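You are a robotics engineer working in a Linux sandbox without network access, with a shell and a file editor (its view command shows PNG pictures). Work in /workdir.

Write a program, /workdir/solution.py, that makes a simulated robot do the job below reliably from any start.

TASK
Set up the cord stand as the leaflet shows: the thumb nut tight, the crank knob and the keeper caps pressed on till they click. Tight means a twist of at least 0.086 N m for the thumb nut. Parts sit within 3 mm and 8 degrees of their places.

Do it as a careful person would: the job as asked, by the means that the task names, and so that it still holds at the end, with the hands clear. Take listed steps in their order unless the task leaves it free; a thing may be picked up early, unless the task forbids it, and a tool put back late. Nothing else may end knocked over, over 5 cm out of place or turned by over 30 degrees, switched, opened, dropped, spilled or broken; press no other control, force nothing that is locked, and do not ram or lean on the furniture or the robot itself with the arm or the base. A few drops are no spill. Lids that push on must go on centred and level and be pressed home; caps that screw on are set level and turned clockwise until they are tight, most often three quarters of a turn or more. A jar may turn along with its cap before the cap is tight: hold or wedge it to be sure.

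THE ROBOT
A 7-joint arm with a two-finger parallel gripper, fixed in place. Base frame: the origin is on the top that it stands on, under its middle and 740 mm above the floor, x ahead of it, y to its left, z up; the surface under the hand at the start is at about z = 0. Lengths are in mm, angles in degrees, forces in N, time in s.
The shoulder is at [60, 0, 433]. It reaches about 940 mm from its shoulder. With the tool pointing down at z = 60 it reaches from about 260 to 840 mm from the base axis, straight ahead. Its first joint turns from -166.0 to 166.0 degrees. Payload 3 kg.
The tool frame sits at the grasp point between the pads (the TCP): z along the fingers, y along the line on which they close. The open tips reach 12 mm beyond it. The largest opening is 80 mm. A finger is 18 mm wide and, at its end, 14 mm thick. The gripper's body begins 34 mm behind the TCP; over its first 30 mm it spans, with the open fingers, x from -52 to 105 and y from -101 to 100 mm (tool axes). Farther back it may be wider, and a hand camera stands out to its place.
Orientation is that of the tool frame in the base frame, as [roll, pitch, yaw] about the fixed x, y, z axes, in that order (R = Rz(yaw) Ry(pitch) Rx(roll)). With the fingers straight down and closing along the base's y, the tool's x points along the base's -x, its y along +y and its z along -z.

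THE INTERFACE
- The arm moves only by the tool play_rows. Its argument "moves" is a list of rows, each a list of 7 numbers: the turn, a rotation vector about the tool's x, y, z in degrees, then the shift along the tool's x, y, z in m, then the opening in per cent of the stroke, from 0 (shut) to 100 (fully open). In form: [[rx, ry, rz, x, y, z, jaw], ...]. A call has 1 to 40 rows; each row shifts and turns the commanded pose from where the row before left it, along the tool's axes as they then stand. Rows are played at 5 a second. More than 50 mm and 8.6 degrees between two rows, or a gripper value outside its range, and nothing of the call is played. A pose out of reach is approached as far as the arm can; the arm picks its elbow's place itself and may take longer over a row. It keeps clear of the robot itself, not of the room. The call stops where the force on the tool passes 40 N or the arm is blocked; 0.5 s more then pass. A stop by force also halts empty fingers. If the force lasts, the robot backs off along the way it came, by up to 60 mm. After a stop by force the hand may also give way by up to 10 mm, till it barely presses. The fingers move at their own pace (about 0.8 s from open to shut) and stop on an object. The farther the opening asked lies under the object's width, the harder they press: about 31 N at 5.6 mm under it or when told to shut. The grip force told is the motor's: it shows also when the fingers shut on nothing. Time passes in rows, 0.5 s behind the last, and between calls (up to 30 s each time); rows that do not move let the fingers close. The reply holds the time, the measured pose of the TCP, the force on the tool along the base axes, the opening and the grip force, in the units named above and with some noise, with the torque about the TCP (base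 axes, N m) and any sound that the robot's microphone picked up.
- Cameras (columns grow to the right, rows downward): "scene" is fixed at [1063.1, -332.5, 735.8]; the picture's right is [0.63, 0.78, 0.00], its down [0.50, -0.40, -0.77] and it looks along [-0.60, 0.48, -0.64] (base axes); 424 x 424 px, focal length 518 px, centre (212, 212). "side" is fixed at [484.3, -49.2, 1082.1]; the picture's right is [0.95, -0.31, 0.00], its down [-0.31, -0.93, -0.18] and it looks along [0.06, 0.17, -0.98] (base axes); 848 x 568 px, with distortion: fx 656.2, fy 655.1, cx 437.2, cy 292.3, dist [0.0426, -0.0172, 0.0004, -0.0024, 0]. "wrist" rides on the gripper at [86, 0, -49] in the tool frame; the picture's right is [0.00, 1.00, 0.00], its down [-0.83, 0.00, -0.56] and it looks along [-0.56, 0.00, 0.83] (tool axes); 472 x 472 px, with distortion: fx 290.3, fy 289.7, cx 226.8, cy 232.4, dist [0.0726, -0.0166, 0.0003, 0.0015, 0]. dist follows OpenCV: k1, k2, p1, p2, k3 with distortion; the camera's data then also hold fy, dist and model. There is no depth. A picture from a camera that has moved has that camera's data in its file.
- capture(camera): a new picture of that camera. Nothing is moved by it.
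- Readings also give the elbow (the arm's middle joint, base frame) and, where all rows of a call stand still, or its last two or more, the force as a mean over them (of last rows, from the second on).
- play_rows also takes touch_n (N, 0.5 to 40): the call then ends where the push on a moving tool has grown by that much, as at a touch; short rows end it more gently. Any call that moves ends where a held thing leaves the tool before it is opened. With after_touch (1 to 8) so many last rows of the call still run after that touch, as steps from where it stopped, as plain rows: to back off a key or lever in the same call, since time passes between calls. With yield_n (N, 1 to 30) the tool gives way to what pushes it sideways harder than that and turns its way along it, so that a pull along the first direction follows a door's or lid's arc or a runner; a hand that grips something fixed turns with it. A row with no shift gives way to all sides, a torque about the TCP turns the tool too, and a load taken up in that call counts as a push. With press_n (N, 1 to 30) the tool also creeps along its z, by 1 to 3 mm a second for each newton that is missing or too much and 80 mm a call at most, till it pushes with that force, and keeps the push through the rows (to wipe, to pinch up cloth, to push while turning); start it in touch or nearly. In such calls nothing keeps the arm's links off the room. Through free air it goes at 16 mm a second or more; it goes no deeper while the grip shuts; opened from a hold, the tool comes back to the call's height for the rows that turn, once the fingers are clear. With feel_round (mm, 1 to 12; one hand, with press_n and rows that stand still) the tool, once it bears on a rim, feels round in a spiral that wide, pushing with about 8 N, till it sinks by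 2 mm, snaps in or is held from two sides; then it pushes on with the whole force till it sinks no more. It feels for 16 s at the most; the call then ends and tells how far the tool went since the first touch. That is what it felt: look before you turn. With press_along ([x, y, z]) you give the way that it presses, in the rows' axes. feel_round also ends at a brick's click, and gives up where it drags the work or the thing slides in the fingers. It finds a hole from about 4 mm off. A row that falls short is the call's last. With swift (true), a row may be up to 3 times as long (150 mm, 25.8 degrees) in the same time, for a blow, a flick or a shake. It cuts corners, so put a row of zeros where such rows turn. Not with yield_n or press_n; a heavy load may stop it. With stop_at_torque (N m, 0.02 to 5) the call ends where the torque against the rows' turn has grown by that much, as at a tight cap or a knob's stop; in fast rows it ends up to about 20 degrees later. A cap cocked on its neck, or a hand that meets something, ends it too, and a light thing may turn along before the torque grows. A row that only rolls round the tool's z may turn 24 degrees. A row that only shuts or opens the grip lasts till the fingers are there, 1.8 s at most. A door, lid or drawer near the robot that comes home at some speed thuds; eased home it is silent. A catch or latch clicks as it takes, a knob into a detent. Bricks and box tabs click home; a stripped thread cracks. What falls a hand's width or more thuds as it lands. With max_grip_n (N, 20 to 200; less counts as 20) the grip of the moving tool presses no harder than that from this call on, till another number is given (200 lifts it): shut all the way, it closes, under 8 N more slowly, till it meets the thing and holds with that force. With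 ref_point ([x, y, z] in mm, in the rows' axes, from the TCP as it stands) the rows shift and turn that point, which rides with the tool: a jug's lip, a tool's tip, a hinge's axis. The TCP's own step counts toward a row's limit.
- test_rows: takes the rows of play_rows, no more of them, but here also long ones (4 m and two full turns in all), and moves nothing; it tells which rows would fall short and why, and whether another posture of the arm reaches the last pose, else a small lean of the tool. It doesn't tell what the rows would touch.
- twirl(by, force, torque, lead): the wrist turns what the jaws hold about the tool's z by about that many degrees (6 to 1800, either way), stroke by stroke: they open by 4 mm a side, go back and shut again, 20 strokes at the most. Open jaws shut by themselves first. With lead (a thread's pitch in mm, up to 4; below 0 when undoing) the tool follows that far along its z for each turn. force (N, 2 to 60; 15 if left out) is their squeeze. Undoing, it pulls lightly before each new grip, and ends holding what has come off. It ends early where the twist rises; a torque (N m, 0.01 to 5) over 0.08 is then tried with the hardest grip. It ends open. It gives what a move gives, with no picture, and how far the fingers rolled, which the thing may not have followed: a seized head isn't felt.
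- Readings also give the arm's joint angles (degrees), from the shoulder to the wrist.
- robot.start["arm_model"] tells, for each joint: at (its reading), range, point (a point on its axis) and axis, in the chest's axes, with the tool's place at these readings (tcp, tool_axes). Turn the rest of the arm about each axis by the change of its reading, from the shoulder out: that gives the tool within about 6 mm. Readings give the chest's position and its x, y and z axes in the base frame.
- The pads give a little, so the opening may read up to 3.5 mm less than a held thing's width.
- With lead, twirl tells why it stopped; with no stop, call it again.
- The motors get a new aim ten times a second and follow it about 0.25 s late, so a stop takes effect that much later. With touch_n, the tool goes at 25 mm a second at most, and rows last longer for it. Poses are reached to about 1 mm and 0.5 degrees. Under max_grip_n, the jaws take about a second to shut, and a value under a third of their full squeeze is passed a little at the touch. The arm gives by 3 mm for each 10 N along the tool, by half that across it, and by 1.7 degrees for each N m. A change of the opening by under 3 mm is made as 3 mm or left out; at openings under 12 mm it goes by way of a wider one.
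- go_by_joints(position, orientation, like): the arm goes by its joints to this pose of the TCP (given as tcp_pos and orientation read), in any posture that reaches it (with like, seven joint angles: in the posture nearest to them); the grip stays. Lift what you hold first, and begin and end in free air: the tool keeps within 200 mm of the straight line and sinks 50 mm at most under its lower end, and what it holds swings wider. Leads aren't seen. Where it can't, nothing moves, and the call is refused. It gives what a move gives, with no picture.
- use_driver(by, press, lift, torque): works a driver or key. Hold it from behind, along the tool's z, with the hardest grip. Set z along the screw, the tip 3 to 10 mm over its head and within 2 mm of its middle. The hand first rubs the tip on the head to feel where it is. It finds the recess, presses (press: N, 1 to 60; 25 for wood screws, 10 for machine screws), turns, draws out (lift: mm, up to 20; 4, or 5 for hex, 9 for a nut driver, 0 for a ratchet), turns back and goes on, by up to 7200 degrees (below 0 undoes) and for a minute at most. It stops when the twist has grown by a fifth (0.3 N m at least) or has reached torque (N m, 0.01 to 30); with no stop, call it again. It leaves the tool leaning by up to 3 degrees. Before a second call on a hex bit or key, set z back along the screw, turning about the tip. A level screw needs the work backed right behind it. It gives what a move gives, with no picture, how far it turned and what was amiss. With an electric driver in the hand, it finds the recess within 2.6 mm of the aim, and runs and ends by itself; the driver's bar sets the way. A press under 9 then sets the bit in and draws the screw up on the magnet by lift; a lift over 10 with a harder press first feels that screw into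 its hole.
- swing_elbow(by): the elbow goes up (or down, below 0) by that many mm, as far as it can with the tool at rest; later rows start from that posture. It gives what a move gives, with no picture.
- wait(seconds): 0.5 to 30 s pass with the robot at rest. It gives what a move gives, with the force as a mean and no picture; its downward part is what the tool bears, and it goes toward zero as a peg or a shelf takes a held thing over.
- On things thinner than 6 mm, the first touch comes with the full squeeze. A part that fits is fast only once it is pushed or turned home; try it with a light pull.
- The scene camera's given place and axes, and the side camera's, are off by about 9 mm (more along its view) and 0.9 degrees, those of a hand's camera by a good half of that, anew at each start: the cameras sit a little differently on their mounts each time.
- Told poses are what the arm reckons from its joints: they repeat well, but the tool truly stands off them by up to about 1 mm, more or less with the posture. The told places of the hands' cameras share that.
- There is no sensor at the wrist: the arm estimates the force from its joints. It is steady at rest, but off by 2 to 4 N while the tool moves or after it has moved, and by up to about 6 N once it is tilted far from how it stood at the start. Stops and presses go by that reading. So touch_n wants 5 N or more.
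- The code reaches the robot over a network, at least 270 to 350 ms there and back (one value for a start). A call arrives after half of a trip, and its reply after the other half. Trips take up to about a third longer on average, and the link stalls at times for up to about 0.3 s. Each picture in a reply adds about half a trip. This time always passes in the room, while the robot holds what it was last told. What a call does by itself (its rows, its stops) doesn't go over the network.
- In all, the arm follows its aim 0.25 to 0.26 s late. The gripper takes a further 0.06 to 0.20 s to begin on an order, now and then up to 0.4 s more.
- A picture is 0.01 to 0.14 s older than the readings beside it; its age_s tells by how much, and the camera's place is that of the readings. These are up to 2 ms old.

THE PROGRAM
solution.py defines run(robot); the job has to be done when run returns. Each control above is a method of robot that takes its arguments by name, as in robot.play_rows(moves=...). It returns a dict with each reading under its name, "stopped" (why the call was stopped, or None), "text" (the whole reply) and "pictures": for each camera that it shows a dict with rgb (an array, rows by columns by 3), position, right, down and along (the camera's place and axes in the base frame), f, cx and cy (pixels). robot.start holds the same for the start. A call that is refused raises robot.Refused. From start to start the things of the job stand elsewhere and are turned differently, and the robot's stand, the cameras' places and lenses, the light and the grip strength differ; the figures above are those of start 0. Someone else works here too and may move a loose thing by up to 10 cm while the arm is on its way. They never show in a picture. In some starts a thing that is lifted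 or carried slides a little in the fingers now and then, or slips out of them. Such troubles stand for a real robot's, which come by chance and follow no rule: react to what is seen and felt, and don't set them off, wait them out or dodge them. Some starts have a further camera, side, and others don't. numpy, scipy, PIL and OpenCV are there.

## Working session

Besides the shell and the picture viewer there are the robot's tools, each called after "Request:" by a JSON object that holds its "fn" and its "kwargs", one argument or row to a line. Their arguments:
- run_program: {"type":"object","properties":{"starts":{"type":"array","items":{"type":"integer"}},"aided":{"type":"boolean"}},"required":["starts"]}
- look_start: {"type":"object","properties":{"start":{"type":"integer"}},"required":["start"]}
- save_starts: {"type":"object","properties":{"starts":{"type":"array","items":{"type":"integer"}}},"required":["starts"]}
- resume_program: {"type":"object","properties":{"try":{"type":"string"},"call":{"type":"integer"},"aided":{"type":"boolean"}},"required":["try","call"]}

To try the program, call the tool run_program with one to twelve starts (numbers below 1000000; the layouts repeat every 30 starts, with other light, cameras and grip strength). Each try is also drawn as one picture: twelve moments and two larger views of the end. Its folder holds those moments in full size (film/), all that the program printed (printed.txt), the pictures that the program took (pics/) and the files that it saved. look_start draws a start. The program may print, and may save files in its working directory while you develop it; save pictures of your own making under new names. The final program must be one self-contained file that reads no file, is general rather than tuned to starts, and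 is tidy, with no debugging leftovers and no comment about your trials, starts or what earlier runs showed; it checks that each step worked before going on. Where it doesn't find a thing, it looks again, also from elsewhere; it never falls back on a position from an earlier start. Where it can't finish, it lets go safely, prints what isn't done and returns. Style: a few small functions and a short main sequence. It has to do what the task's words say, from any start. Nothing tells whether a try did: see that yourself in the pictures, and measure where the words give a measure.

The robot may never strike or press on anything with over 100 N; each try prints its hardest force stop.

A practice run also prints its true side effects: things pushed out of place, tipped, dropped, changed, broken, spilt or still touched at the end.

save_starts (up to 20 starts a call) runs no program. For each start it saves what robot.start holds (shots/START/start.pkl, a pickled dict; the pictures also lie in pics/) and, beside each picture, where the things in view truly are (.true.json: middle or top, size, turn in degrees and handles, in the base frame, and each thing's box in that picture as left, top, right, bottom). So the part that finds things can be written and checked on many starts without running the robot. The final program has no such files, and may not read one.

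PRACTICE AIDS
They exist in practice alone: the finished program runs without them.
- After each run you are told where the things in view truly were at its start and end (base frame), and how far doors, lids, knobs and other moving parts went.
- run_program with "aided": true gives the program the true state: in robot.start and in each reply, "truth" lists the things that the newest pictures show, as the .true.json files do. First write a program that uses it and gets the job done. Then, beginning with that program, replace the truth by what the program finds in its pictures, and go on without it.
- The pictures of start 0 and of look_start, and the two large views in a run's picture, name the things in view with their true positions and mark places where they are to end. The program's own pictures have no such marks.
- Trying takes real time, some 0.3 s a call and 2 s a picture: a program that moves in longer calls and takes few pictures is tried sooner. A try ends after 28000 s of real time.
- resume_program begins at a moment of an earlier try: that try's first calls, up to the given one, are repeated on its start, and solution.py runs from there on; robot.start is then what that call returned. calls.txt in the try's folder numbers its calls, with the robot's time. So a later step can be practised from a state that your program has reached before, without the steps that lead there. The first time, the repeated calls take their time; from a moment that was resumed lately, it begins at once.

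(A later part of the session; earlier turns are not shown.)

```bash
cd /workdir/dev; ls -la; wc -l *.py; cat base.py
```

```text
total 224
drwxr-xr-x 3 agent agent  4096 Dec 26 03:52 .
drwxr-xr-x 7 agent agent  4096 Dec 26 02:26 ..
drwxr-xr-x 2 agent agent  4096 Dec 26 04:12 __pycache__
-rw-r--r-- 1 agent agent  8572 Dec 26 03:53 act.py
-rw-r--r-- 1 agent agent  6857 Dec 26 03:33 arm.py
-rw-r--r-- 1 agent agent 10481 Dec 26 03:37 base.py
-rw-r--r-- 1 agent agent 14443 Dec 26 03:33 base_old.py
-rw-r--r-- 1 agent agent  2271 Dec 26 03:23 collect.py
-rw-r--r-- 1 agent agent   415 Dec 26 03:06 data.py
-rw-r--r-- 1 agent agent  4597 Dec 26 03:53 debug.py
-rw-r--r-- 1 agent agent  2628 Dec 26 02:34 fit0.py
-rwxr-xr-x 1 agent agent   248 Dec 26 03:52 lg.sh
-rw-r--r-- 1 agent agent  4174 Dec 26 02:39 lib0.py
-rw-r--r-- 1 agent agent   955 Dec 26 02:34 m1.py
-rw-r--r-- 1 agent agent   831 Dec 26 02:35 m2.py
-rw-r--r-- 1 agent agent  2163 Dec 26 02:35 m3.py
-rw-r--r-- 1 agent agent   561 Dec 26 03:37 mk.py
-rw-r--r-- 1 agent agent  1055 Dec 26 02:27 mont.py
-rw-r--r-- 1 agent agent  1278 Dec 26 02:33 ortho.py
-rw-r--r-- 1 agent agent  7998 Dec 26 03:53 scene.py
-rw-r--r-- 1 agent agent  1664 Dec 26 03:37 spy.py
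-rw-r--r-- 1 agent agent   643 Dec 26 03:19 t1.py
-rw-r--r-- 1 agent agent   500 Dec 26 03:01 t_board.py
-rw-r--r-- 1 agent agent  2590 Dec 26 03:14 t_fit.py
-rw-r--r-- 1 agent agent  1399 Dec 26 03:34 t_sight.py
-rw-r--r-- 1 agent agent  1201 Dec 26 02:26 truth.py
-rw-r--r-- 1 agent agent 12666 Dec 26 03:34 vis.py
-rw-r--r-- 1 agent agent  9393 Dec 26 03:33 vis_old.py
-rw-r--r-- 1 agent agent 46503 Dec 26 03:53 whole.py
   190 act.py
   133 arm.py
   241 base.py
   325 base_old.py
    37 collect.py
     8 data.py
    79 debug.py
    44 fit0.py
    70 lib0.py
    19 m1.py
    15 m2.py
    36 m3.py
    11 mk.py
    16 mont.py
    22 ortho.py
   150 scene.py
    25 spy.py
    12 t1.py
    11 t_board.py
    40 t_fit.py
    22 t_sight.py
    27 truth.py
   230 vis.py
   180 vis_old.py
   944 whole.py
  2887 total
"""Sets up the cord stand in the order of its leaflet.

Lengths are in mm and angles in degrees. Once the stand is found, all places are in its frame:
the origin is on the table under its middle, x runs along the board, y toward the leaflet.
"""
from collections import namedtuple

import cv2
import numpy as np
from scipy.optimize import least_squares
from scipy.spatial.transform import Rotation

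UP = np.array([0.0, 0.0, 1.0])
BOARD = (305, 120, 9)   # half length, half width, top
PLATE = (132, 75, 21)

# What stands on the plate and the board, as upright cylinders.
Post = namedtuple('Post', 'x y radius top')
STUD, AXLE, ROLLER_PIN = Post(2, 0, 3, 93), Post(80, 20, 4, 84), Post(80, -34, 3, 67)
SPINDLES = [Post(-98, 38, 4, 91), Post(-98, -38, 4, 91)]
SOCKETS = [Post(-40, 30, 14, 37), Post(-40, -30, 14, 37)]
PEDESTALS = [post._replace(radius=11, top=49) for post in (STUD, AXLE, ROLLER_PIN)]
EYE_HOLDERS = [Post(-260, -15, 14, 56), Post(-190, -15, 14, 56)]   # with what they hold
DISC_RAILS = [Post(178, -20, 17, 22), Post(233, -20, 17, 22)]


class Trouble(Exception):
    """A step did not go as planned."""


# ---------------------------------------------------------------- geometry

def unit(v):
    return np.asarray(v, float) / (np.linalg.norm(v) + 1e-12)


def heading(yaw):
    return np.array([np.cos(np.radians(yaw)), np.sin(np.radians(yaw)), 0.0])


def azimuth(v):
    return np.degrees(np.arctan2(v[1], v[0]))


def wrap(angle, low=-180):
    return (angle - low) % 360 + low


def spin(yaw):
    return np.array([heading(yaw), heading(yaw + 90), UP]).T


def rotation(vector):
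    return cv2.Rodrigues(np.asarray(vector, float))[0]


def tilted(yaw, tilt):
    """The upright direction, tipped toward the heading yaw."""
    return heading(yaw) * np.sin(np.radians(tilt)) + UP * np.cos(np.radians(tilt))


class Pose(namedtuple('Pose', 'p yaw lean', defaults=[0])):
    """The fingers close across the heading yaw; the hand tips toward it by lean, camera behind."""

    @property
    def R(self):
        y, z = heading(self.yaw + 90), -tilted(self.yaw, self.lean)
        return np.array([np.cross(y, z), y, z]).T

    def raised(self, distance):
        return self._replace(p=self.p + distance * UP)


# ---------------------------------------------------------------- pictures

class View:
    """A picture with its camera. calib: the stand's x, y, z, yaw and six errors of the camera mount."""

    def __init__(self, picture, calib):
        self.picture = picture
        self.log = np.log(cv2.GaussianBlur(picture['rgb'].astype(np.float32), (0, 0), 0.7) + 4)
        self.focal = np.array([picture['f'], picture.get('fy', picture['f'])])
        self.middle = np.array([picture['cx'], picture['cy']])
        self.dist = np.array(picture.get('dist', np.zeros(5)), float)
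        self.place(calib)

    def place(self, calib):
        told = np.array([self.picture[k] for k in ('right', 'down', 'along')], float).T
        turn = spin(-calib[3])
        self.R = turn @ told @ rotation(np.radians(calib[7:]))
        self.p = turn @ (self.picture['position'] + told @ calib[4:7] - calib[:3])
        return self

    def project(self, points):
        d = (points - self.p) @ self.R
        depth = np.maximum(d[..., 2], 1)
        x, y = d[..., 0] / depth, d[..., 1] / depth
        k1, k2, p1, p2, _ = self.dist
        r2 = np.minimum(x * x + y * y, 2.5)
        gain = 1 + k1 * r2 + k2 * r2 * r2
        bent = [x * gain + 2 * p1 * x * y + p2 * (r2 + 2 * x * x), y * gain + p1 * (r2 + 2 * y * y) + 2 * p2 * x * y]
        return np.stack(bent, -1) * self.focal + self.middle

    def hit(self, pixels, z):
        """Where the rays through the pixels meet the height z."""
        flat = (np.asarray(pixels, float) - self.middle) / self.focal
        xy = cv2.undistortPoints(flat.reshape(-1, 1, 2), np.eye(3), self.dist).reshape(-1, 2)
        rays = np.c_[xy, np.ones(len(xy))] @ self.R.T
        return (self.p + rays * (z - self.p[2]) / np.minimum(rays[:, 2:], -0.01)).reshape(*flat.shape[:-1], 3)

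    def shows(self, pixels, margin=4):
        """Whether the pixels lie in the picture and clear of the open fingers."""
        u, v = pixels[..., 0], pixels[..., 1]
        rows, cols = self.log.shape[:2]
        inside = (u > margin) & (u < cols - margin) & (v > margin) & (v < rows - margin)
        fingers = (v > 300 - margin) & (abs(u - 229) > 108 - margin) & ('dist' in self.picture)
        return inside & ~fingers

    def at(self, points, image=None):
        return sample(self.log if image is None else image, self.project(points))


def sample(image, pixels):
    q = np.atleast_2d(pixels[..., 0]).astype(np.float32), np.atleast_2d(pixels[..., 1]).astype(np.float32)
    values = cv2.remap(image, *q, cv2.INTER_LINEAR, borderMode=cv2.BORDER_REPLICATE)
    return values.reshape(pixels.shape[:-1] + image.shape[2:])


def grid(xs, ys, z):
    x, y = np.meshgrid(xs, ys)
    return np.dstack([x, y, np.full(x.shape, float(z))])


def line(a, b, n):
    """Edge samples, each a point and the edge's direction."""
    a, b = np.array(a, float), np.array(b, float)
    return np.c_[a + (b - a) * (np.arange(n)[:, None] + 0.5) / n, np.tile(unit(b - a), (n, 1))]


def rectangle(x, y, hx, hy, z, n):
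    corners = [(x - hx, y - hy, z), (x + hx, y - hy, z), (x + hx, y + hy, z), (x - hx, y + hy, z)]
    return [line(corners[i - 1], corners[i], n) for i in range(4)]


def circle(centre, axis, radius, n):
    a = unit(np.cross(axis, [0.31, 0.83, 0.46]))
    b, angles = np.cross(axis, a), np.arange(n)[:, None] * 2 * np.pi / n
    return np.hstack([centre + radius * (a * np.cos(angles) + b * np.sin(angles)), b * np.cos(angles) - a * np.sin(angles)])


def flanks(foot, top, radius, eye, n):
    """The two straight outlines of a cylinder, seen from eye."""
    axis = unit(np.subtract(top, foot))
    toward = eye - foot - axis * np.dot(eye - foot, axis)
    c = min(radius / np.linalg.norm(toward), 1)
    offsets = [radius * (unit(toward) * c + side * np.cross(axis, unit(toward)) * np.sqrt(1 - c * c)) for side in (1, -1)]
    return [line(foot + o, top + o, n) for o in offsets]


def snap(view, edges, reach, strength):
    """The strongest edge in the picture near each sample: its pixel, its normal, whether there is one."""
    at = view.project(edges[:, :3])
    along = view.project(edges[:, :3] + 0.1 * edges[:, 3:]) - at
    along /= np.linalg.norm(along, axis=1)[:, None] + 1e-9
    normal = np.c_[-along[:, 1], along[:, 0]]
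    steps = np.arange(-reach - 1, reach + 1.01, 0.5)
    across = at[:, None] + normal[:, None] * steps[:, None]
    profile = sum(sample(view.log, across + k * along[:, None]) for k in (-1.5, 0, 1.5)) / 3
    slope = strength(profile)
    best = np.argmax(slope[:, 1:-1], 1) + 1
    a, b, c = (slope[np.arange(len(best)), best + k] for k in (-1, 0, 1))
    shift = steps[best + 1] + 0.25 * (a - c) / np.minimum(a - 2 * b + c, -1e-6)
    return at + normal * shift[:, None], normal, (b >= a) & (b >= c) & (b > 0.05) & view.shows(at)


def any_edge(profile):
    """The strength of an edge, with changes of hue counting more than those of light."""
    colour = np.exp(profile)
    change = (colour[:, 2:] - colour[:, :-2]) / colour.mean(1, keepdims=True)
    grey = change.mean(2, keepdims=True)
    return np.linalg.norm(np.concatenate([grey, 2.5 * (change - grey)], 2), axis=2)


def wood_edge(profile):
    return abs((profile[:, 2:] - profile[:, :-2]) @ [1, -1, 0])


# ---------------------------------------------------------------- the stand

def find_board(view):
    """The board's rough place in the base frame, as (match, x, y, yaw); the yaw may be half a turn off."""
    xs, ys = np.arange(-600, 1000, 6), np.arange(-1000, 1000, 6)
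    pixels = view.project(grid(xs, ys, BOARD[2]))
    colour, seen = sample(view.log, pixels), view.shows(pixels)
    warmth = np.clip(colour[..., 0] - colour[..., 1], -0.3, 0.3) * seen
    best = (0, 0, 0, 0)
    for yaw in range(0, 180, 3):
        x, y, _ = np.moveaxis(abs(grid(*[np.arange(-390, 391, 6)] * 2, 0) @ spin(yaw)), -1, 0)
        wood = (x < BOARD[0]) & (y < BOARD[1]) & ~((x < PLATE[0]) & (y < PLATE[1]))
        green = (x < BOARD[0] + 35) & (y < BOARD[1] + 35) & ~wood
        match = cv2.filter2D(warmth, -1, np.float32(wood / wood.sum() - green / green.sum()), borderType=0)
        row, col = np.unravel_index(np.argmax(match), match.shape)
        best = max(best, (match[row, col], xs[col], ys[row], yaw))
    return best


def stand_edges(eye, fine):
    """The edges of the bare stand that show as outlines from eye."""
    edges = rectangle(0, 0, PLATE[0] - 0.2, PLATE[1] - 0.2, PLATE[2], 30) + rectangle(0, 0, *BOARD[:2], BOARD[2] - 1, 30)
    edges = [e for e in edges if np.cross(e[0, 3:], eye - e[0, :3])[2] > 10]
    if fine:
        for x, y, radius, top in [STUD, AXLE, ROLLER_PIN] + SPINDLES:
            tip = np.array([x, y, top], float)
            edges += flanks(tip - 14 * UP, tip - 2 * UP, radius, eye, 8) + [circle(tip, UP, radius - 1, 10)]
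        for x, y, _, _ in SOCKETS:
            edges += rectangle(x, y, 9.85, 9.85, 37, 5) + rectangle(x, y, 4.35, 4.35, 37, 3)
    return np.vstack(edges)


def fit_stand(views, calib, reaches):
    """Refines the calibration on the stand's edges; also gives the share of them that were found."""
    spread = np.array([50, 50, 0.02, 5, 6, 6, 6, 0.6, 0.6, 0.6])
    for reach in reaches:
        edges = [stand_edges(v.place(calib).p, reach < 6) for v in views]
        found = [snap(v, e, reach, any_edge if reach < 6 else wood_edge) for v, e in zip(views, edges)]

        def misses(c):
            return np.concatenate([((v.place(c).project(e[:, :3]) - at) * normal).sum(1)[ok]
                                   for v, e, (at, normal, ok) in zip(views, edges, found)]
                                  + [(c - np.r_[calib[:2], 0, calib[3], np.zeros(6)]) / spread])
        fit = least_squares(misses, calib, loss='cauchy', f_scale=reach / 4, max_nfev=8)
        calib = fit.x
    shown = sum(v.shows(v.place(calib).project(e[:, :3])).sum() for v, e in zip(views, edges))
    return calib, (abs(fit.fun) < 1).sum() / max(shown, 100)


def lettering(views):
    """How much more white lettering lies on the plate's front strip than on its back strip."""
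    strip = grid(np.arange(-30, 50), np.arange(-66, -53), PLATE[2])
    return sum(np.sign(side[0]) * v.at(strip * side)[..., 0].std()
               for v in views for side in ([1, 1, 1], [-1, -1, 1]))
```

```bash
cd /workdir/dev; cat arm.py; cat act.py
```

```text
from base import *

# ---------------------------------------------------------------- the arm

CAMERA, SIGHT = np.array([86, 0, -49]), np.array([-0.56, 0, 0.83])   # in the tool frame
LEANS = range(-35, 51, 5)   # the hand's body stays off the table at these
JOINT_RESERVE = np.array([[4, 4, 4, 39, 55, 4, 6], [-4, -4, -4, -2, -55, -4, -6]])


def hand_points(opening):
    """Points on the outside of the fingers, the gripper's body, the camera and the wrist."""
    def box(xs, ys, zs):
        return np.stack(np.meshgrid(xs, np.r_[ys, -np.array(ys)], zs), -1).reshape(-1, 3)
    across = np.arange(3, 105, 6.5)
    return np.vstack([box(np.linspace(-9, 9, 5), opening / 2 + np.array([0, 7, 14]), [12, 6, 0, -6]),
                      box([-11, 0, 11], opening / 2 + np.array([0, 8, 16, 24]), [-14, -24]),
                      box(np.linspace(-32, 32, 11), across, [-34]), box([-32, 32], across, [-50, -70, -90]),
                      box(np.linspace(-53, 106, 25), across[:8], [-44]), box([-53, 106], across[:8], [-60, -75, -90]),
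                      box([-60, 0, 60], [20, 60], [-130, -170, -210, -250])])


def viewpoint(target, yaw, lean, height):
    """The pose with the fingers at this height from which the wrist camera looks straight at the target."""
    R = Pose(target, yaw, lean).R
    eye, sight = R @ CAMERA, R @ SIGHT
    return Pose(target - eye + sight * (height + eye[2] - target[2]) / sight[2], yaw, lean)


class Arm:
    """Moves the hand in the stand's frame and keeps track of the commanded pose."""

    def __init__(self, robot):
        self.robot, self.reply = robot, robot.start
        self.opening, self.travel_height = 80, 170
        self.set_calib(np.zeros(10))

    def set_calib(self, calib):
        self.calib, self.turn = np.array(calib, float), spin(calib[3])
        self.pivot = ([60, 0, 0] - self.calib[:3]) @ self.turn
        self.pose = self.measured()

    def measured(self):
        R = self.turn.T @ Rotation.from_euler('xyz', self.reply['orientation'], degrees=True).as_matrix()
        yaw = azimuth(R[:, 1]) - 90
        lean = np.degrees(np.arctan2(-R[:, 2] @ heading(yaw), -R[2, 2]))
        return Pose((self.reply['tcp_pos'] - self.calib[:3]) @ self.turn, yaw, lean)

    def joints(self, pose):
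        """Joint angles for the pose, with the elbow as high as can be and a reserve at each end, or None."""
        model = self.robot.start['arm_model']
        chain = list(zip(np.array(model['point']), np.radians(model['axis']), model['at']))
        now = model['tcp'] + 200 * np.vstack([np.zeros(3), model['tool_axes']])
        goal = (pose.p + 200 * np.vstack([np.zeros(3), pose.R.T])) @ self.turn.T + self.calib[:3] - self.reply['chest position']

        def misses(angles):
            points = now
            for (point, axis, at), angle in zip(chain[::-1], angles[::-1]):
                points = (points - point) @ rotation(axis * (angle - at)).T + point
            return np.r_[(points - goal).ravel(), angles[2] / 100]
        bearing = azimuth(pose.p - self.pivot)
        low, high = np.array(model['range']).T + JOINT_RESERVE
        guess = [wrap(bearing + self.calib[3]), 20, 5, 130, 0, 40, wrap(bearing - pose.yaw, -225)]
        fit = least_squares(misses, np.clip(guess, low + 1, high - 1), bounds=(low, high), max_nfev=30, ftol=1e-3)
        return fit.x if np.linalg.norm(fit.fun[:-1]) < 2 else None

    def way_up(self, pose):
        """The poses from this one to the travel height. Near the robot they lead outward."""
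        rise = max(self.travel_height - pose.p[2], 0)
        outward = heading(azimuth(pose.p - self.pivot))
        tops = [pose._replace(p=pose.p + rise * UP + shift * outward) for shift in range(0, 200, 40)]
        angles = (self.joints(top) for top in tops)
        top = next((top for top, q in zip(tops, angles) if q is not None and abs(q[2]) < 20), tops[0])
        return [pose.raised(min(rise, 20)), top]

    def strain(self, pose):
        """What it costs the arm to get to the pose: a swung elbow, a wound or bent wrist."""
        angles = [self.joints(pose)]
        if angles[0] is not None:
            angles += [self.joints(step) for step in self.way_up(pose)]
        if any(q is None for q in angles):
            return np.inf
        return max(max(abs(q[2]) - 15, 0) / 2 + max(abs(q[6] + 45) - 110, 0) / 8 + max(-q[5] - 10, 0) / 4 for q in angles)

    def rows(self, poses, step):
        rows, last = [], self.pose
        for pose in poses:
            turn = Rotation.from_matrix(last.R.T @ pose.R).as_rotvec()
            n = int(np.ceil(max(np.linalg.norm(pose.p - last.p) / step, np.degrees(np.linalg.norm(turn)) / 8)))
            for i in range(n):
                shift = (pose.p - last.p) @ last.R @ rotation(turn * i / n) / n
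                rows.append([*np.degrees(turn / n).tolist(), *(shift / 1000).tolist(), self.opening / 0.8])
            last = pose
        return rows

    def play(self, rows, **options):
        self.reply = self.robot.play_rows(moves=rows, **options)
        return not self.reply['stopped'] and 'out of reach' not in self.reply['text']

    def move(self, *poses, step=30, **options):
        """Moves straight through the poses; tells whether it got to the last one."""
        rows = self.rows(poses, step)
        done = all(self.play(rows[first:first + 40], **options) for first in range(0, len(rows), 40))
        self.pose = poses[-1] if done else self.measured()
        return done

    def travel(self, goal):
        """Goes up, across at the travel height and down to the goal."""
        self.move(*self.way_up(self.pose))
        hover, top = self.way_up(goal)
        angles = self.joints(top)
        if angles is None or self.measured().p[2] < self.travel_height - 20:
            raise Trouble('the arm found no way')
        turns = Rotation.from_matrix(self.turn @ top.R).as_euler('xyz', degrees=True)
        try:
            self.reply = self.robot.go_by_joints(position=(self.turn @ top.p + self.calib[:3]).tolist(),
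                                                 orientation=turns.tolist(), like=angles.tolist())
        except self.robot.Refused:
            raise Trouble('the arm found no way') from None
        self.pose = self.measured() if self.reply['stopped'] else top
        if self.reply['stopped'] or not self.move(hover, goal):
            raise Trouble('the arm was stopped on its way')

    def grip(self, opening):
        self.opening = min(opening, 80)
        self.play([[0, 0, 0, 0, 0, 0, self.opening / 0.8]])
        return self.reply['finger_gap']

    def press(self, force, **options):
        self.play([[0, 0, 0, 0, 0, 0, self.opening / 0.8]] * 10, press_n=force, **options)
        self.pose = self.measured()

    def look(self):
        return View(self.robot.capture(camera='wrist')['pictures']['wrist'], self.calib)
from scene import *

# ---------------------------------------------------------------- handling

# A part, the post it goes on, the height of its foot there, and the push that it needs.
Step = namedtuple('Step', 'kind post seat push', defaults=[0])
STEPS = [*[Step(EYE, socket, 23, 15) for socket in SOCKETS],
         Step(DISC, STUD, 49), Step(DISC, STUD, 55), Step(SPRING, STUD, 61), Step(NUT, STUD, 83),
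         Step(ROLLER, ROLLER_PIN, 49), Step(WHEEL, AXLE, 49), Step(KNOB, None, 61, 22),
         *[Step(SPOOL, spindle, 23) for spindle in SPINDLES],
         *[Step(CAP, spindle, 80, 22) for spindle in SPINDLES], Step(CAP, AXLE, 73, 22)]
NUT_RUN, NUT_TORQUE = 6, 0.16

# How to take a part, and how to set it down again: the hand's lean and height then (None: mount it).
Grasp = namedtuple('Grasp', 'pose lay height')


def foot(kind):
    return 38 if kind is EYE else kind.height / 2


def tip_height(lean):
    return 13 * np.cos(np.radians(lean)) + 9 * abs(np.sin(np.radians(lean)))


def grasps(part, yaws):
    """Ways to take the part with their costs. What is not upright is turned on the way to the work spot."""
    kind = part.kind
    fingers = hand_points(kind.gap + 10)
    steady = np.degrees(np.arctan2(kind.radius, kind.height / 2)) / 2
    for yaw, cost in yaws:
        tilt = np.degrees(np.arctan2(part.axis @ heading(yaw), part.axis[2]))
        for lean in LEANS:
            for goal, price in (0, 0), (90, 50), (-90, 50), (180, 100 if kind.bevel else 0):
                lay = np.clip(lean + wrap(goal - tilt), LEANS[0], LEANS[-1])
                off = abs(wrap(tilt + lay - lean - goal))
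                if off > steady:
                    continue
                new_up = tilted(yaw, lean - lay)
                shift = kind.grip * part.axis * np.sign(part.axis @ tilted(yaw, lean) + 1e-6)
                rest = half_height(kind, tilt + lay - lean)
                extra = new_up * max(tip_height(lay) - rest - shift @ new_up, 0)
                pose = Pose(part.centre + shift + extra, yaw, lean)
                points = pose.p + fingers @ pose.R.T
                lift = max((floor_at(points, 2) + 1 - points[:, 2]).max(), 0)
                reach = np.linalg.norm(extra + lift * UP)
                direct = lean == 0 and abs(tilt) < 1 or lean == 0 and abs(tilt) > 179 and not kind.bevel
                height = rest + (shift + extra + lift * UP) @ new_up
                if reach < 11.5:
                    total = cost + price + reach + 10 * off / steady + (abs(lean) + abs(lay)) / 10 + (0 if direct else 25)
                    yield total, pose.raised(lift), None if direct and goal in (0, 180) else lay, height


def take(scene, part, pose):
    """Checks from just above that the part is still there, then grips it."""
    arm = scene.arm
    arm.travel(pose.raised(45))
    if part.cover(scene.look()) < 0.3:
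        scene.forget(part)
        raise Trouble(f'the {part.kind.name} is no longer there')
    arm.grip(part.kind.gap + 20)
    if not (arm.move(pose.raised(15), step=5, touch_n=12) and arm.move(pose, step=2.5, touch_n=12)):
        raise Trouble('the fingers met something')
    scene.forget(part)
    arm.travel_height = 170 + foot(part.kind)
    arm.grip(0)
    arm.move(pose.raised(25), step=8)
    check_held(arm, part.kind)


def check_held(arm, kind):
    if abs(arm.reply['finger_gap'] + 1 - kind.gap) > 2.5:
        raise Trouble(f'the {kind.name} is not in the fingers')


def let_go(arm, kind):
    arm.grip(max(kind.gap, arm.reply['finger_gap']) + 12)
    arm.move(arm.pose.raised(50), step=15)
    arm.travel_height = 170
    arm.grip(80)


def set_down(scene, kind, lay, height):
    """Puts the held part on a free spot of the table where the hand can come at it from all sides."""
    arm, options = scene.arm, []
    for spot in grid(range(-360, 361, 30), range(-280, -190, 20), 0).reshape(-1, 3):
        bearing, distance = azimuth(spot - arm.pivot), np.linalg.norm(spot - arm.pivot)
        cramped = (scene.clutter_at(circle(spot, UP, 140, 24)) > 0).any()
        cost = 30 * cramped + (99 - scene.room(spot[None])) / 2 + abs(distance - 480) / 20
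        options += [(cost + abs(turn - 90) / 20, Pose(spot + height * UP, bearing + turn, lay)) for turn in (-90, 60, 90, 120)]
    pose, = scene.choose(options, kind.gap + 12)
    arm.travel(pose.raised(12))
    check_held(arm, kind)
    arm.move(pose, step=1.2, touch_n=6)
    let_go(arm, kind)
    scene.loose.append((-11, Part(kind, pose.p * [1, 1, 0] + kind.height / 2 * UP, UP)))


def fetch(scene, kind):
    """Ends with such a part upright in the fingers. Gives the height of the grasp over the part's foot,
    and the yaws of the hand at which the part is turned as the leaflet shows."""
    for _ in range(5):
        part, views = scene.find(kind)
        yaws, aims = [(yaw, 0) for yaw in range(0, 360, 15)], range(0, 360, 15)
        if kind is EYE:
            yaws, aims = [(azimuth(part.axis) + side, 0) for side in (90, -90)], (90, -90)
            part = part._replace(axis=UP)
        elif 1 < part.tilt < 179:
            skews = (0, -15, 15, -30, 30) if abs(part.tilt - 90) < 5 else (0,)
            yaws = [(azimuth(part.axis) + side + skew, 2 * abs(skew)) for side in (0, 180) for skew in skews]
        elif kind is WHEEL:
            crank = crank_angle(views, part)
            yaws = [(crank + aim, scene.arm.strain(Pose(np.array([*AXLE[:2], 100]), aim)) + abs(wrap(2 * aim)) / 10)
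                    for aim in (-45, -20, 0, 20, 45, 135, 160, 180, 200, 225)]
        pose, lay, height = scene.choose(grasps(part, yaws), kind.gap + 20, part)
        take(scene, part, pose)
        if lay is None:
            return pose.p[2] - part.centre[2] + foot(kind), [pose.yaw - crank] if kind is WHEEL else aims
        set_down(scene, kind, lay, height)
    raise Trouble(f'the {kind.name} does not stay upright')


def insert(scene, step, hang, aims):
    """Lowers the held part onto its post, feels for the hole if it bears on the tip, and pushes it home."""
    arm, kind, post = scene.arm, step.kind, step.post
    seat = np.array([post.x, post.y, max(step.seat + hang, post.top - 31)])
    mid_range = azimuth(seat - arm.pivot) + 45
    options = [(abs(wrap(aim - mid_range)) / 20, Pose(seat, aim)) for aim in aims]
    home, = scene.choose(options, kind.gap + 12, Part(kind, seat, UP))
    entry = post.top + hang
    arm.travel(home.raised(entry + 8 - seat[2]))
    check_held(arm, kind)
    arm.move(home.raised(entry - 5 - seat[2]), step=1.3, touch_n=8) and arm.move(home, step=2, touch_n=8)
    if arm.measured().p[2] > entry - 4:
        arm.press(10, feel_round=5)
    if step.push:
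        arm.press(step.push)
    check_held(arm, kind)
    if arm.measured().p[2] > seat[2] + 3:
        arm.move(home.raised(entry + 8 - seat[2]), step=5)
        raise Trouble(f'the {kind.name} does not go on')


def tighten(arm):
    for _ in range(6):
        arm.reply = arm.robot.twirl(by=720, force=15, torque=NUT_TORQUE, lead=1.0)
        arm.pose = arm.measured()
        if 'rose to the torque' in arm.reply['text']:
            return
    raise Trouble('the thumb nut does not get tight')


def seated(scene, step):
    kind, post = step.kind, step.post
    part = Part(kind, np.array([post.x, post.y, step.seat + foot(kind) - NUT_RUN * (kind is NUT)]), heading(0) if kind is EYE else UP)
    views = [scene.look_at(part.centre, 150, turn, part=part) for turn in (-15, 105)]
    scene.posts.append(Post(post.x, post.y, kind.radius, part.centre[2] + half_height(kind, part.tilt)))
    return part, views


def crank_pin(scene):
    wheel = Part(WHEEL, np.array([AXLE.x, AXLE.y, 55.0]), UP)
    views = [scene.look_at(wheel.centre, 150, turn, part=wheel) for turn in (-75, 45, 165)]
    return Post(*(wheel.centre + CRANK_RADIUS * heading(crank_angle(views, wheel)))[:2], 2.5, 61 + CRANK_HEIGHT)


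def mount(scene, step):
    if step.kind is KNOB:
        step = step._replace(post=crank_pin(scene))
    hang, aims = fetch(scene, step.kind)
    insert(scene, step, hang, aims)
    if step.kind is NUT:
        tighten(scene.arm)
    let_go(scene.arm, step.kind)
    seated(scene, step)


def run(robot):
    scene = Scene(robot)
    scene.explore()
    for step in STEPS:
        for attempt in range(3):
            try:
                mount(scene, step)
                break
            except Trouble as trouble:
                print(step.kind.name, trouble)
                scene.arm.move(scene.arm.pose.raised(30))
                scene.arm.grip(80)
    scene.arm.move(*scene.arm.way_up(scene.arm.pose))
```

```bash
cd /workdir/dev; cat vis.py
```

```text
from arm import *

# ---------------------------------------------------------------- the parts

# A round part. bevel: at its closed end, 0 if it has none; slab: how much of it, from the top, has its
# colour; looks: its usual width in a picture; gap: its width between the fingers; grip: the grasp point,
# above its middle. The guide eye is described by its ring, the wheel by its disc.
Kind = namedtuple('Kind', 'name colour radius height bore bevel slab looks gap grip')
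EYE = Kind('guide eye', 'pink', 9, 8, 4.5, 0, 8, 16, 8, 6)
DISC = Kind('tension disc', 'steel', 15, 6, 3.5, 0, 1, 30, 30, 9.5)
SPRING = Kind('spring', 'steel', 6, 16, 0, 0, 16, 14.5, 12, 5.5)
NUT = Kind('thumb nut', 'yellow', 12.5, 13, 3, 0, 13, 25, 25, 7)
ROLLER = Kind('pinch roller', 'grey', 12, 14, 3.5, 0, 14, 26.5, 24, 6.5)
WHEEL = Kind('measuring wheel', 'yellow', 40, 12, 0, 0, 12, 80, 24, 19.5)
KNOB = Kind('crank knob', 'red', 8, 26, 3.5, 2, 26, 22, 16, 7)
SPOOL = Kind('cord spool', 'blue', 25.5, 55, 4.5, 0, 3, 48, 51, 24)
CAP = Kind('keeper cap', 'black', 10, 16, 4.5, 2, 16, 21.5, 20, 5.5)
SHADES = {CAP: -0.9, ROLLER: -0.15, SPRING: -0.1, DISC: 0.2}   # tell the colourless parts apart
CRANK_RADIUS, CRANK_HEIGHT = 28, 12
FAN = np.array([heading(a)[:2] for a in range(0, 360, 12)])


def floor_at(p, margin=0):
    x, y = abs(p[..., 0]) - margin, abs(p[..., 1]) - margin
    return np.maximum(*[top * ((x < hx) & (y < hy)) for hx, hy, top in (BOARD, PLATE)])


def support(kind, p):
    """The height at which a part of this kind rests there: in a holder, or on the bare floor."""
    holders, height = {EYE: (EYE_HOLDERS, 38), DISC: (DISC_RAILS, 16)}.get(kind, ([], 0))
    return height if any(np.hypot(p[0] - h.x, p[1] - h.y) < 15 for h in holders) else floor_at(p)


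def half_height(kind, tilt):
    return kind.radius * abs(np.sin(np.radians(tilt))) + kind.height / 2 * abs(np.cos(np.radians(tilt)))


class Part(namedtuple('Part', 'kind centre axis')):
    """A round part; its axis points from the open end to the closed one."""

    def rims(self):
        k = self.kind
        profile = [(k.radius, k.slab), (k.radius, k.bevel), (k.radius - k.bevel, 0)]
        ring = circle(0, self.axis, 1, 32)[:, :3]
        return np.vstack([self.end(1) - depth * self.axis + radius * ring for radius, depth in profile])

    def end(self, side):
        return self.centre + side * self.axis * self.kind.height / 2

    def edges(self, view):
        """Edge samples on the part's outline, and on the rim and bore of the end that faces the view."""
        points = self.rims()
        pixels = view.project(points)
        ring = cv2.convexHull(pixels.astype(np.float32), returnPoints=False)[:, 0]
        ring = np.r_[ring, ring[0]]
        length = np.r_[0, np.cumsum(np.linalg.norm(np.diff(pixels[ring], axis=0), axis=1))]
        spots = np.linspace(0, length[-1], 48, endpoint=False)
        a, b = (np.array([np.interp(spots + d, length, c, period=length[-1]) for c in points[ring].T]).T for d in (-0.3, 0.3))
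        edges = [np.c_[(a + b) / 2, (b - a) / np.linalg.norm(b - a, axis=1)[:, None]]]
        facing = unit(view.p - self.centre) @ self.axis
        if abs(facing) > 0.45 and self.kind.bore and not (self.kind.bevel and facing > 0):
            end = self.end(np.sign(facing))
            edges += [circle(end, self.axis, self.kind.bore, 16), circle(end, self.axis, self.kind.radius, 24)]
        return np.vstack(edges)

    def motions(self, n):
        """The first n ways to move: three shifts, a swing about the upright, a tip."""
        tip = unit(np.cross(self.axis, UP + [1e-3, 0, 0]))
        return np.r_[np.eye(6)[:3], np.c_[np.zeros((2, 3)), [np.cross(self.axis, tip), tip]]][:n]

    def moved(self, change):
        return self._replace(centre=self.centre + change[:3], axis=rotation(change[3:] / 10) @ self.axis)

    def cover(self, view):
        """The share of the part's outline that the view shows filled with its colour."""
        inside = np.zeros(view.log.shape[:2], np.uint8)
        cv2.fillConvexPoly(inside, cv2.convexHull(np.int32(view.project(self.rims()).round())), 1)
        return view.masks[self.kind.colour][inside > 0].sum() / max(inside.sum(), 1)

    @property
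    def tilt(self):
        return np.degrees(np.arccos(np.clip(self.axis[2], -1, 1)))


def reference_colour(views):
    """The colour half way between the board's and the table's: the pictures' white balance."""
    patches = grid(range(-280, 280, 4), range(-112, -84, 4), BOARD[2]), grid(range(-280, 280, 6), range(-300, -140, 6), 0)
    return np.mean([np.median(np.vstack([v.at(patch)[v.shows(v.project(patch))] for v in views]), 0) for patch in patches], 0)


def morph(mask, how, size):
    return cv2.morphologyEx(np.uint8(mask), how, cv2.getStructuringElement(cv2.MORPH_ELLIPSE, (size, size))) > 0


def colour_masks(view, balance):
    """The pixels of each colour. 'bare' are table, board and plate; 'shade' is the brightness against those."""
    r, light, b = np.moveaxis(np.float32(view.log - balance), -1, 0)
    red, blue = r - light, b - light
    pale = blue + 0.36 * red
    bare = (abs(pale) < 0.11) & (abs(red) < 0.33)
    shade = light - cv2.blur(light * bare, (61, 61)) / (cv2.blur(np.float32(bare), (61, 61)) + 1e-3)
    grey, dull = (pale > 0.125) & (red < 0.19) & (blue < 0.45), (red < 0.4) & (blue < 0.45)
    masks = {'grey': morph(grey | dull & (shade < -0.8), cv2.MORPH_OPEN, 5),
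             'black': morph(grey & (shade < 0.15) | dull & (shade < -0.62), cv2.MORPH_OPEN, 7),
             'steel': morph(grey, cv2.MORPH_CLOSE, 5),
             'yellow': (pale < -0.17) & (shade > -1) | (pale < -0.4),
             'red': (red > 0.55) & (pale > 0.1),
             'blue': morph(blue > 0.44, cv2.MORPH_OPEN, 9),
             'pink': (pale > 0.16) & (red > 0.12) & (red < 0.5)}
    masks = {name: morph(mask, cv2.MORPH_CLOSE, 3) for name, mask in masks.items()}
    return masks | {'bare': bare, 'green': bare & (red < -0.08), 'shade': shade}


def blobs(view, mask):
    contours = cv2.findContours(np.uint8(mask), cv2.RETR_EXTERNAL, cv2.CHAIN_APPROX_NONE)[0]
    return [c[:, 0] for c in contours if len(c) > 11 and view.shows(c[:, 0], 1).all()]


def oddness(view, blob, kind, point):
    """How much the blob's size differs from what a part of this kind shows at that point."""
    depth = (point - view.p) @ view.R[:, 2]
    area = (cv2.contourArea(cv2.convexHull(blob)) + len(blob) / 2) * depth / np.linalg.norm(point - view.p)
    return abs(np.log(2 * np.sqrt(area / np.pi) * depth / view.focal[0] / kind.looks))


def sightings(view):
    """Blobs that may be loose parts, as (doubt, part); the parts are taken to be upright."""
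    masks = view.masks
    families = [(masks['grey'] | masks['steel'], SHADES), (masks['yellow'], [NUT, WHEEL])]
    for mask, kinds in families + [(masks[kind.colour], [kind]) for kind in (EYE, KNOB, SPOOL)]:
        for blob in blobs(view, mask):
            middle, guesses = (blob.min(0) + blob.max(0)) / 2, []
            shade = np.median(sample(masks['shade'], middle + 0.6 * (blob - middle)))
            for kind in kinds:
                rise = kind.height - kind.slab / 2
                point = view.hit(middle, rise + support(kind, view.hit(middle, rise + 9)))
                doubt = 10 * oddness(view, blob, kind, point) + 3 * abs(shade - SHADES.get(kind, shade))
                guesses.append((doubt, Part(kind, point - (rise - kind.height / 2) * UP, UP)))
            doubt, part = min(guesses, key=lambda g: g[0])
            around = sample(np.float32(masks['bare']), middle + 1.7 * (blob - middle)).mean()
            distance = np.linalg.norm(part.centre - view.p)
            if doubt < 4.5 and distance < 450 and (around > 0.4 or part.kind is SPOOL):
                yield doubt + distance / 100 - 2 * around, part


def blob_extents(view, kind, near):
    """How far the blob that is most like the part reaches in each direction of the picture, or None."""
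    scale = view.focal[0] / np.linalg.norm(near - view.p)
    found = [(np.linalg.norm(b.mean(0) - view.project(near)) / scale / 25 + 2 * oddness(view, b, kind, near), b)
             for b in blobs(view, view.masks[kind.colour])]
    cost, blob = min(found, key=lambda f: f[0], default=(9, None))
    return (blob @ FAN.T).max(0) + 0.4 if cost < 2.5 else None


def fit_blobs(views, extents, start, freedom, rest):
    """Fits the part's outline to the blobs, with its lowest point near the height rest."""
    def misses(x):
        part = start.moved(x[1:] @ freedom)
        points, lowest = part.rims(), part.centre[2] - half_height(part.kind, part.tilt)
        return np.concatenate([(v.project(points) @ FAN.T).max(0) + x[0] - e for v, e in zip(views, extents)]
                              + [[x[0], (lowest - rest) / 1.5], x[4:] / 100])
    fit = least_squares(misses, np.zeros(1 + len(freedom)), loss='soft_l1', f_scale=0.7, max_nfev=10)
    fit = least_squares(misses, fit.x, loss='arctan', f_scale=1.2, max_nfev=8)
    return fit.cost / len(views), start.moved(fit.x[1:] @ freedom)


def fit_edges(views, part, freedom):
    """Refines a part's pose on its edges; also gives the share of them that were found."""
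    for reach in 3, 2, 1.5:
        edges = [part.edges(v) for v in views]
        found = [snap(v, e, reach, any_edge) for v, e in zip(views, edges)]

        def misses(x):
            change = x @ freedom
            points = [(e[:, :3] - part.centre) @ rotation(change[3:] / 10).T + part.centre + change[:3] for e in edges]
            return np.concatenate([((v.project(p) - at) * normal).sum(1)[ok]
                                   for v, p, (at, normal, ok) in zip(views, points, found)] + [change / 4])
        fit = least_squares(misses, np.zeros(len(freedom)), loss='cauchy', f_scale=reach / 3, max_nfev=8)
        part = part.moved(fit.x @ freedom)
    return part, (abs(fit.fun[:-6]) < 0.8).sum() / sum(map(len, edges))


def openness(views, part, side):
    """Above 0 if the views show a dark bore in that end of the part, below 0 if they show it closed."""
    end, evidence = part.end(side), 0
    for view in views:
        facing = unit(view.p - end) @ part.axis * side
        bore, face = (np.median(view.at(circle(end, part.axis, r, 16)[:, :3]).mean(1))
                      for r in (0.5 * part.kind.bore, part.kind.radius - 2.5))
        evidence += max(facing - 0.15, 0) * (np.clip(face - bore, 0, 0.6) - 0.22)
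    return evidence


def ways_to_rest(kind, near):
    """Starting axes, each with the number of ways it may move and a cost for being unusual."""
    at_edge = np.ptp(floor_at(circle(near, UP, kind.radius + 9, 16))) > 0
    ways = [(UP, 3, 0)] + [(heading(a), 4, 1) for a in range(0, 180, 45)]
    ways += [(tilted(a, 30), 5, 2 if at_edge else 8) for a in range(0, 360, 90)]
    return ways + [(-axis, n, cost + 0.3) for axis, n, cost in ways if kind.bevel]


def hypotheses(views, kind, near):
    """The poses in which the views may show the part, as (cost, share of edges found, part), best first."""
    top = near + (kind.height - kind.slab) / 2 * UP
    seen = [(v, e) for v in views for e in [blob_extents(v, kind, top)] if e is not None]
    if len(seen) < 2:
        return []
    views, extents = zip(*seen)
    fits, found = [], []
    for axis, n, cost in ways_to_rest(kind, near):
        start = Part(kind, near, axis)
        rest = support(kind, near) if n < 5 else floor_at(near, -kind.radius)
        misfit, part = fit_blobs(views, extents, start, start.motions(n), rest)
        fits.append((cost + misfit, misfit, n, part))
    for cost, misfit, n, part in sorted(fits, key=lambda f: f[0]):
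        alike = [part.axis @ other.axis for _, _, other, _ in found]
        if len(found) < 5 and all((a if kind.bevel else abs(a)) < 0.98 for a in alike):
            part, share = fit_edges(views, part, part.motions(n)) if kind is not SPRING else (part, 0.7)
            wrong_end = openness(views, part, 1) - openness(views, part, -1) if kind.bevel else 0
            found.append((cost - 0.5 * misfit - 20 * share + 12 * wrong_end, share, part, misfit))
    return sorted(found, key=lambda f: f[0])


def crank_angle(views, wheel):
    """The heading from the wheel's middle to its crank pin, which is grey where the wheel is yellow."""
    angles = np.arange(0, 360, 0.5)
    tips = wheel.end(1) + CRANK_HEIGHT * wheel.axis + CRANK_RADIUS * np.array([heading(a) for a in angles])
    greyness = [v.at(tips, cv2.GaussianBlur(v.log[..., 2] - v.log[..., 0], (0, 0), 2)) for v in views]
    greyness = np.array([g - np.percentile(g, 30) for g in greyness])
    return angles[np.argmax(greyness.min(0) + 0.2 * greyness.sum(0))]
```

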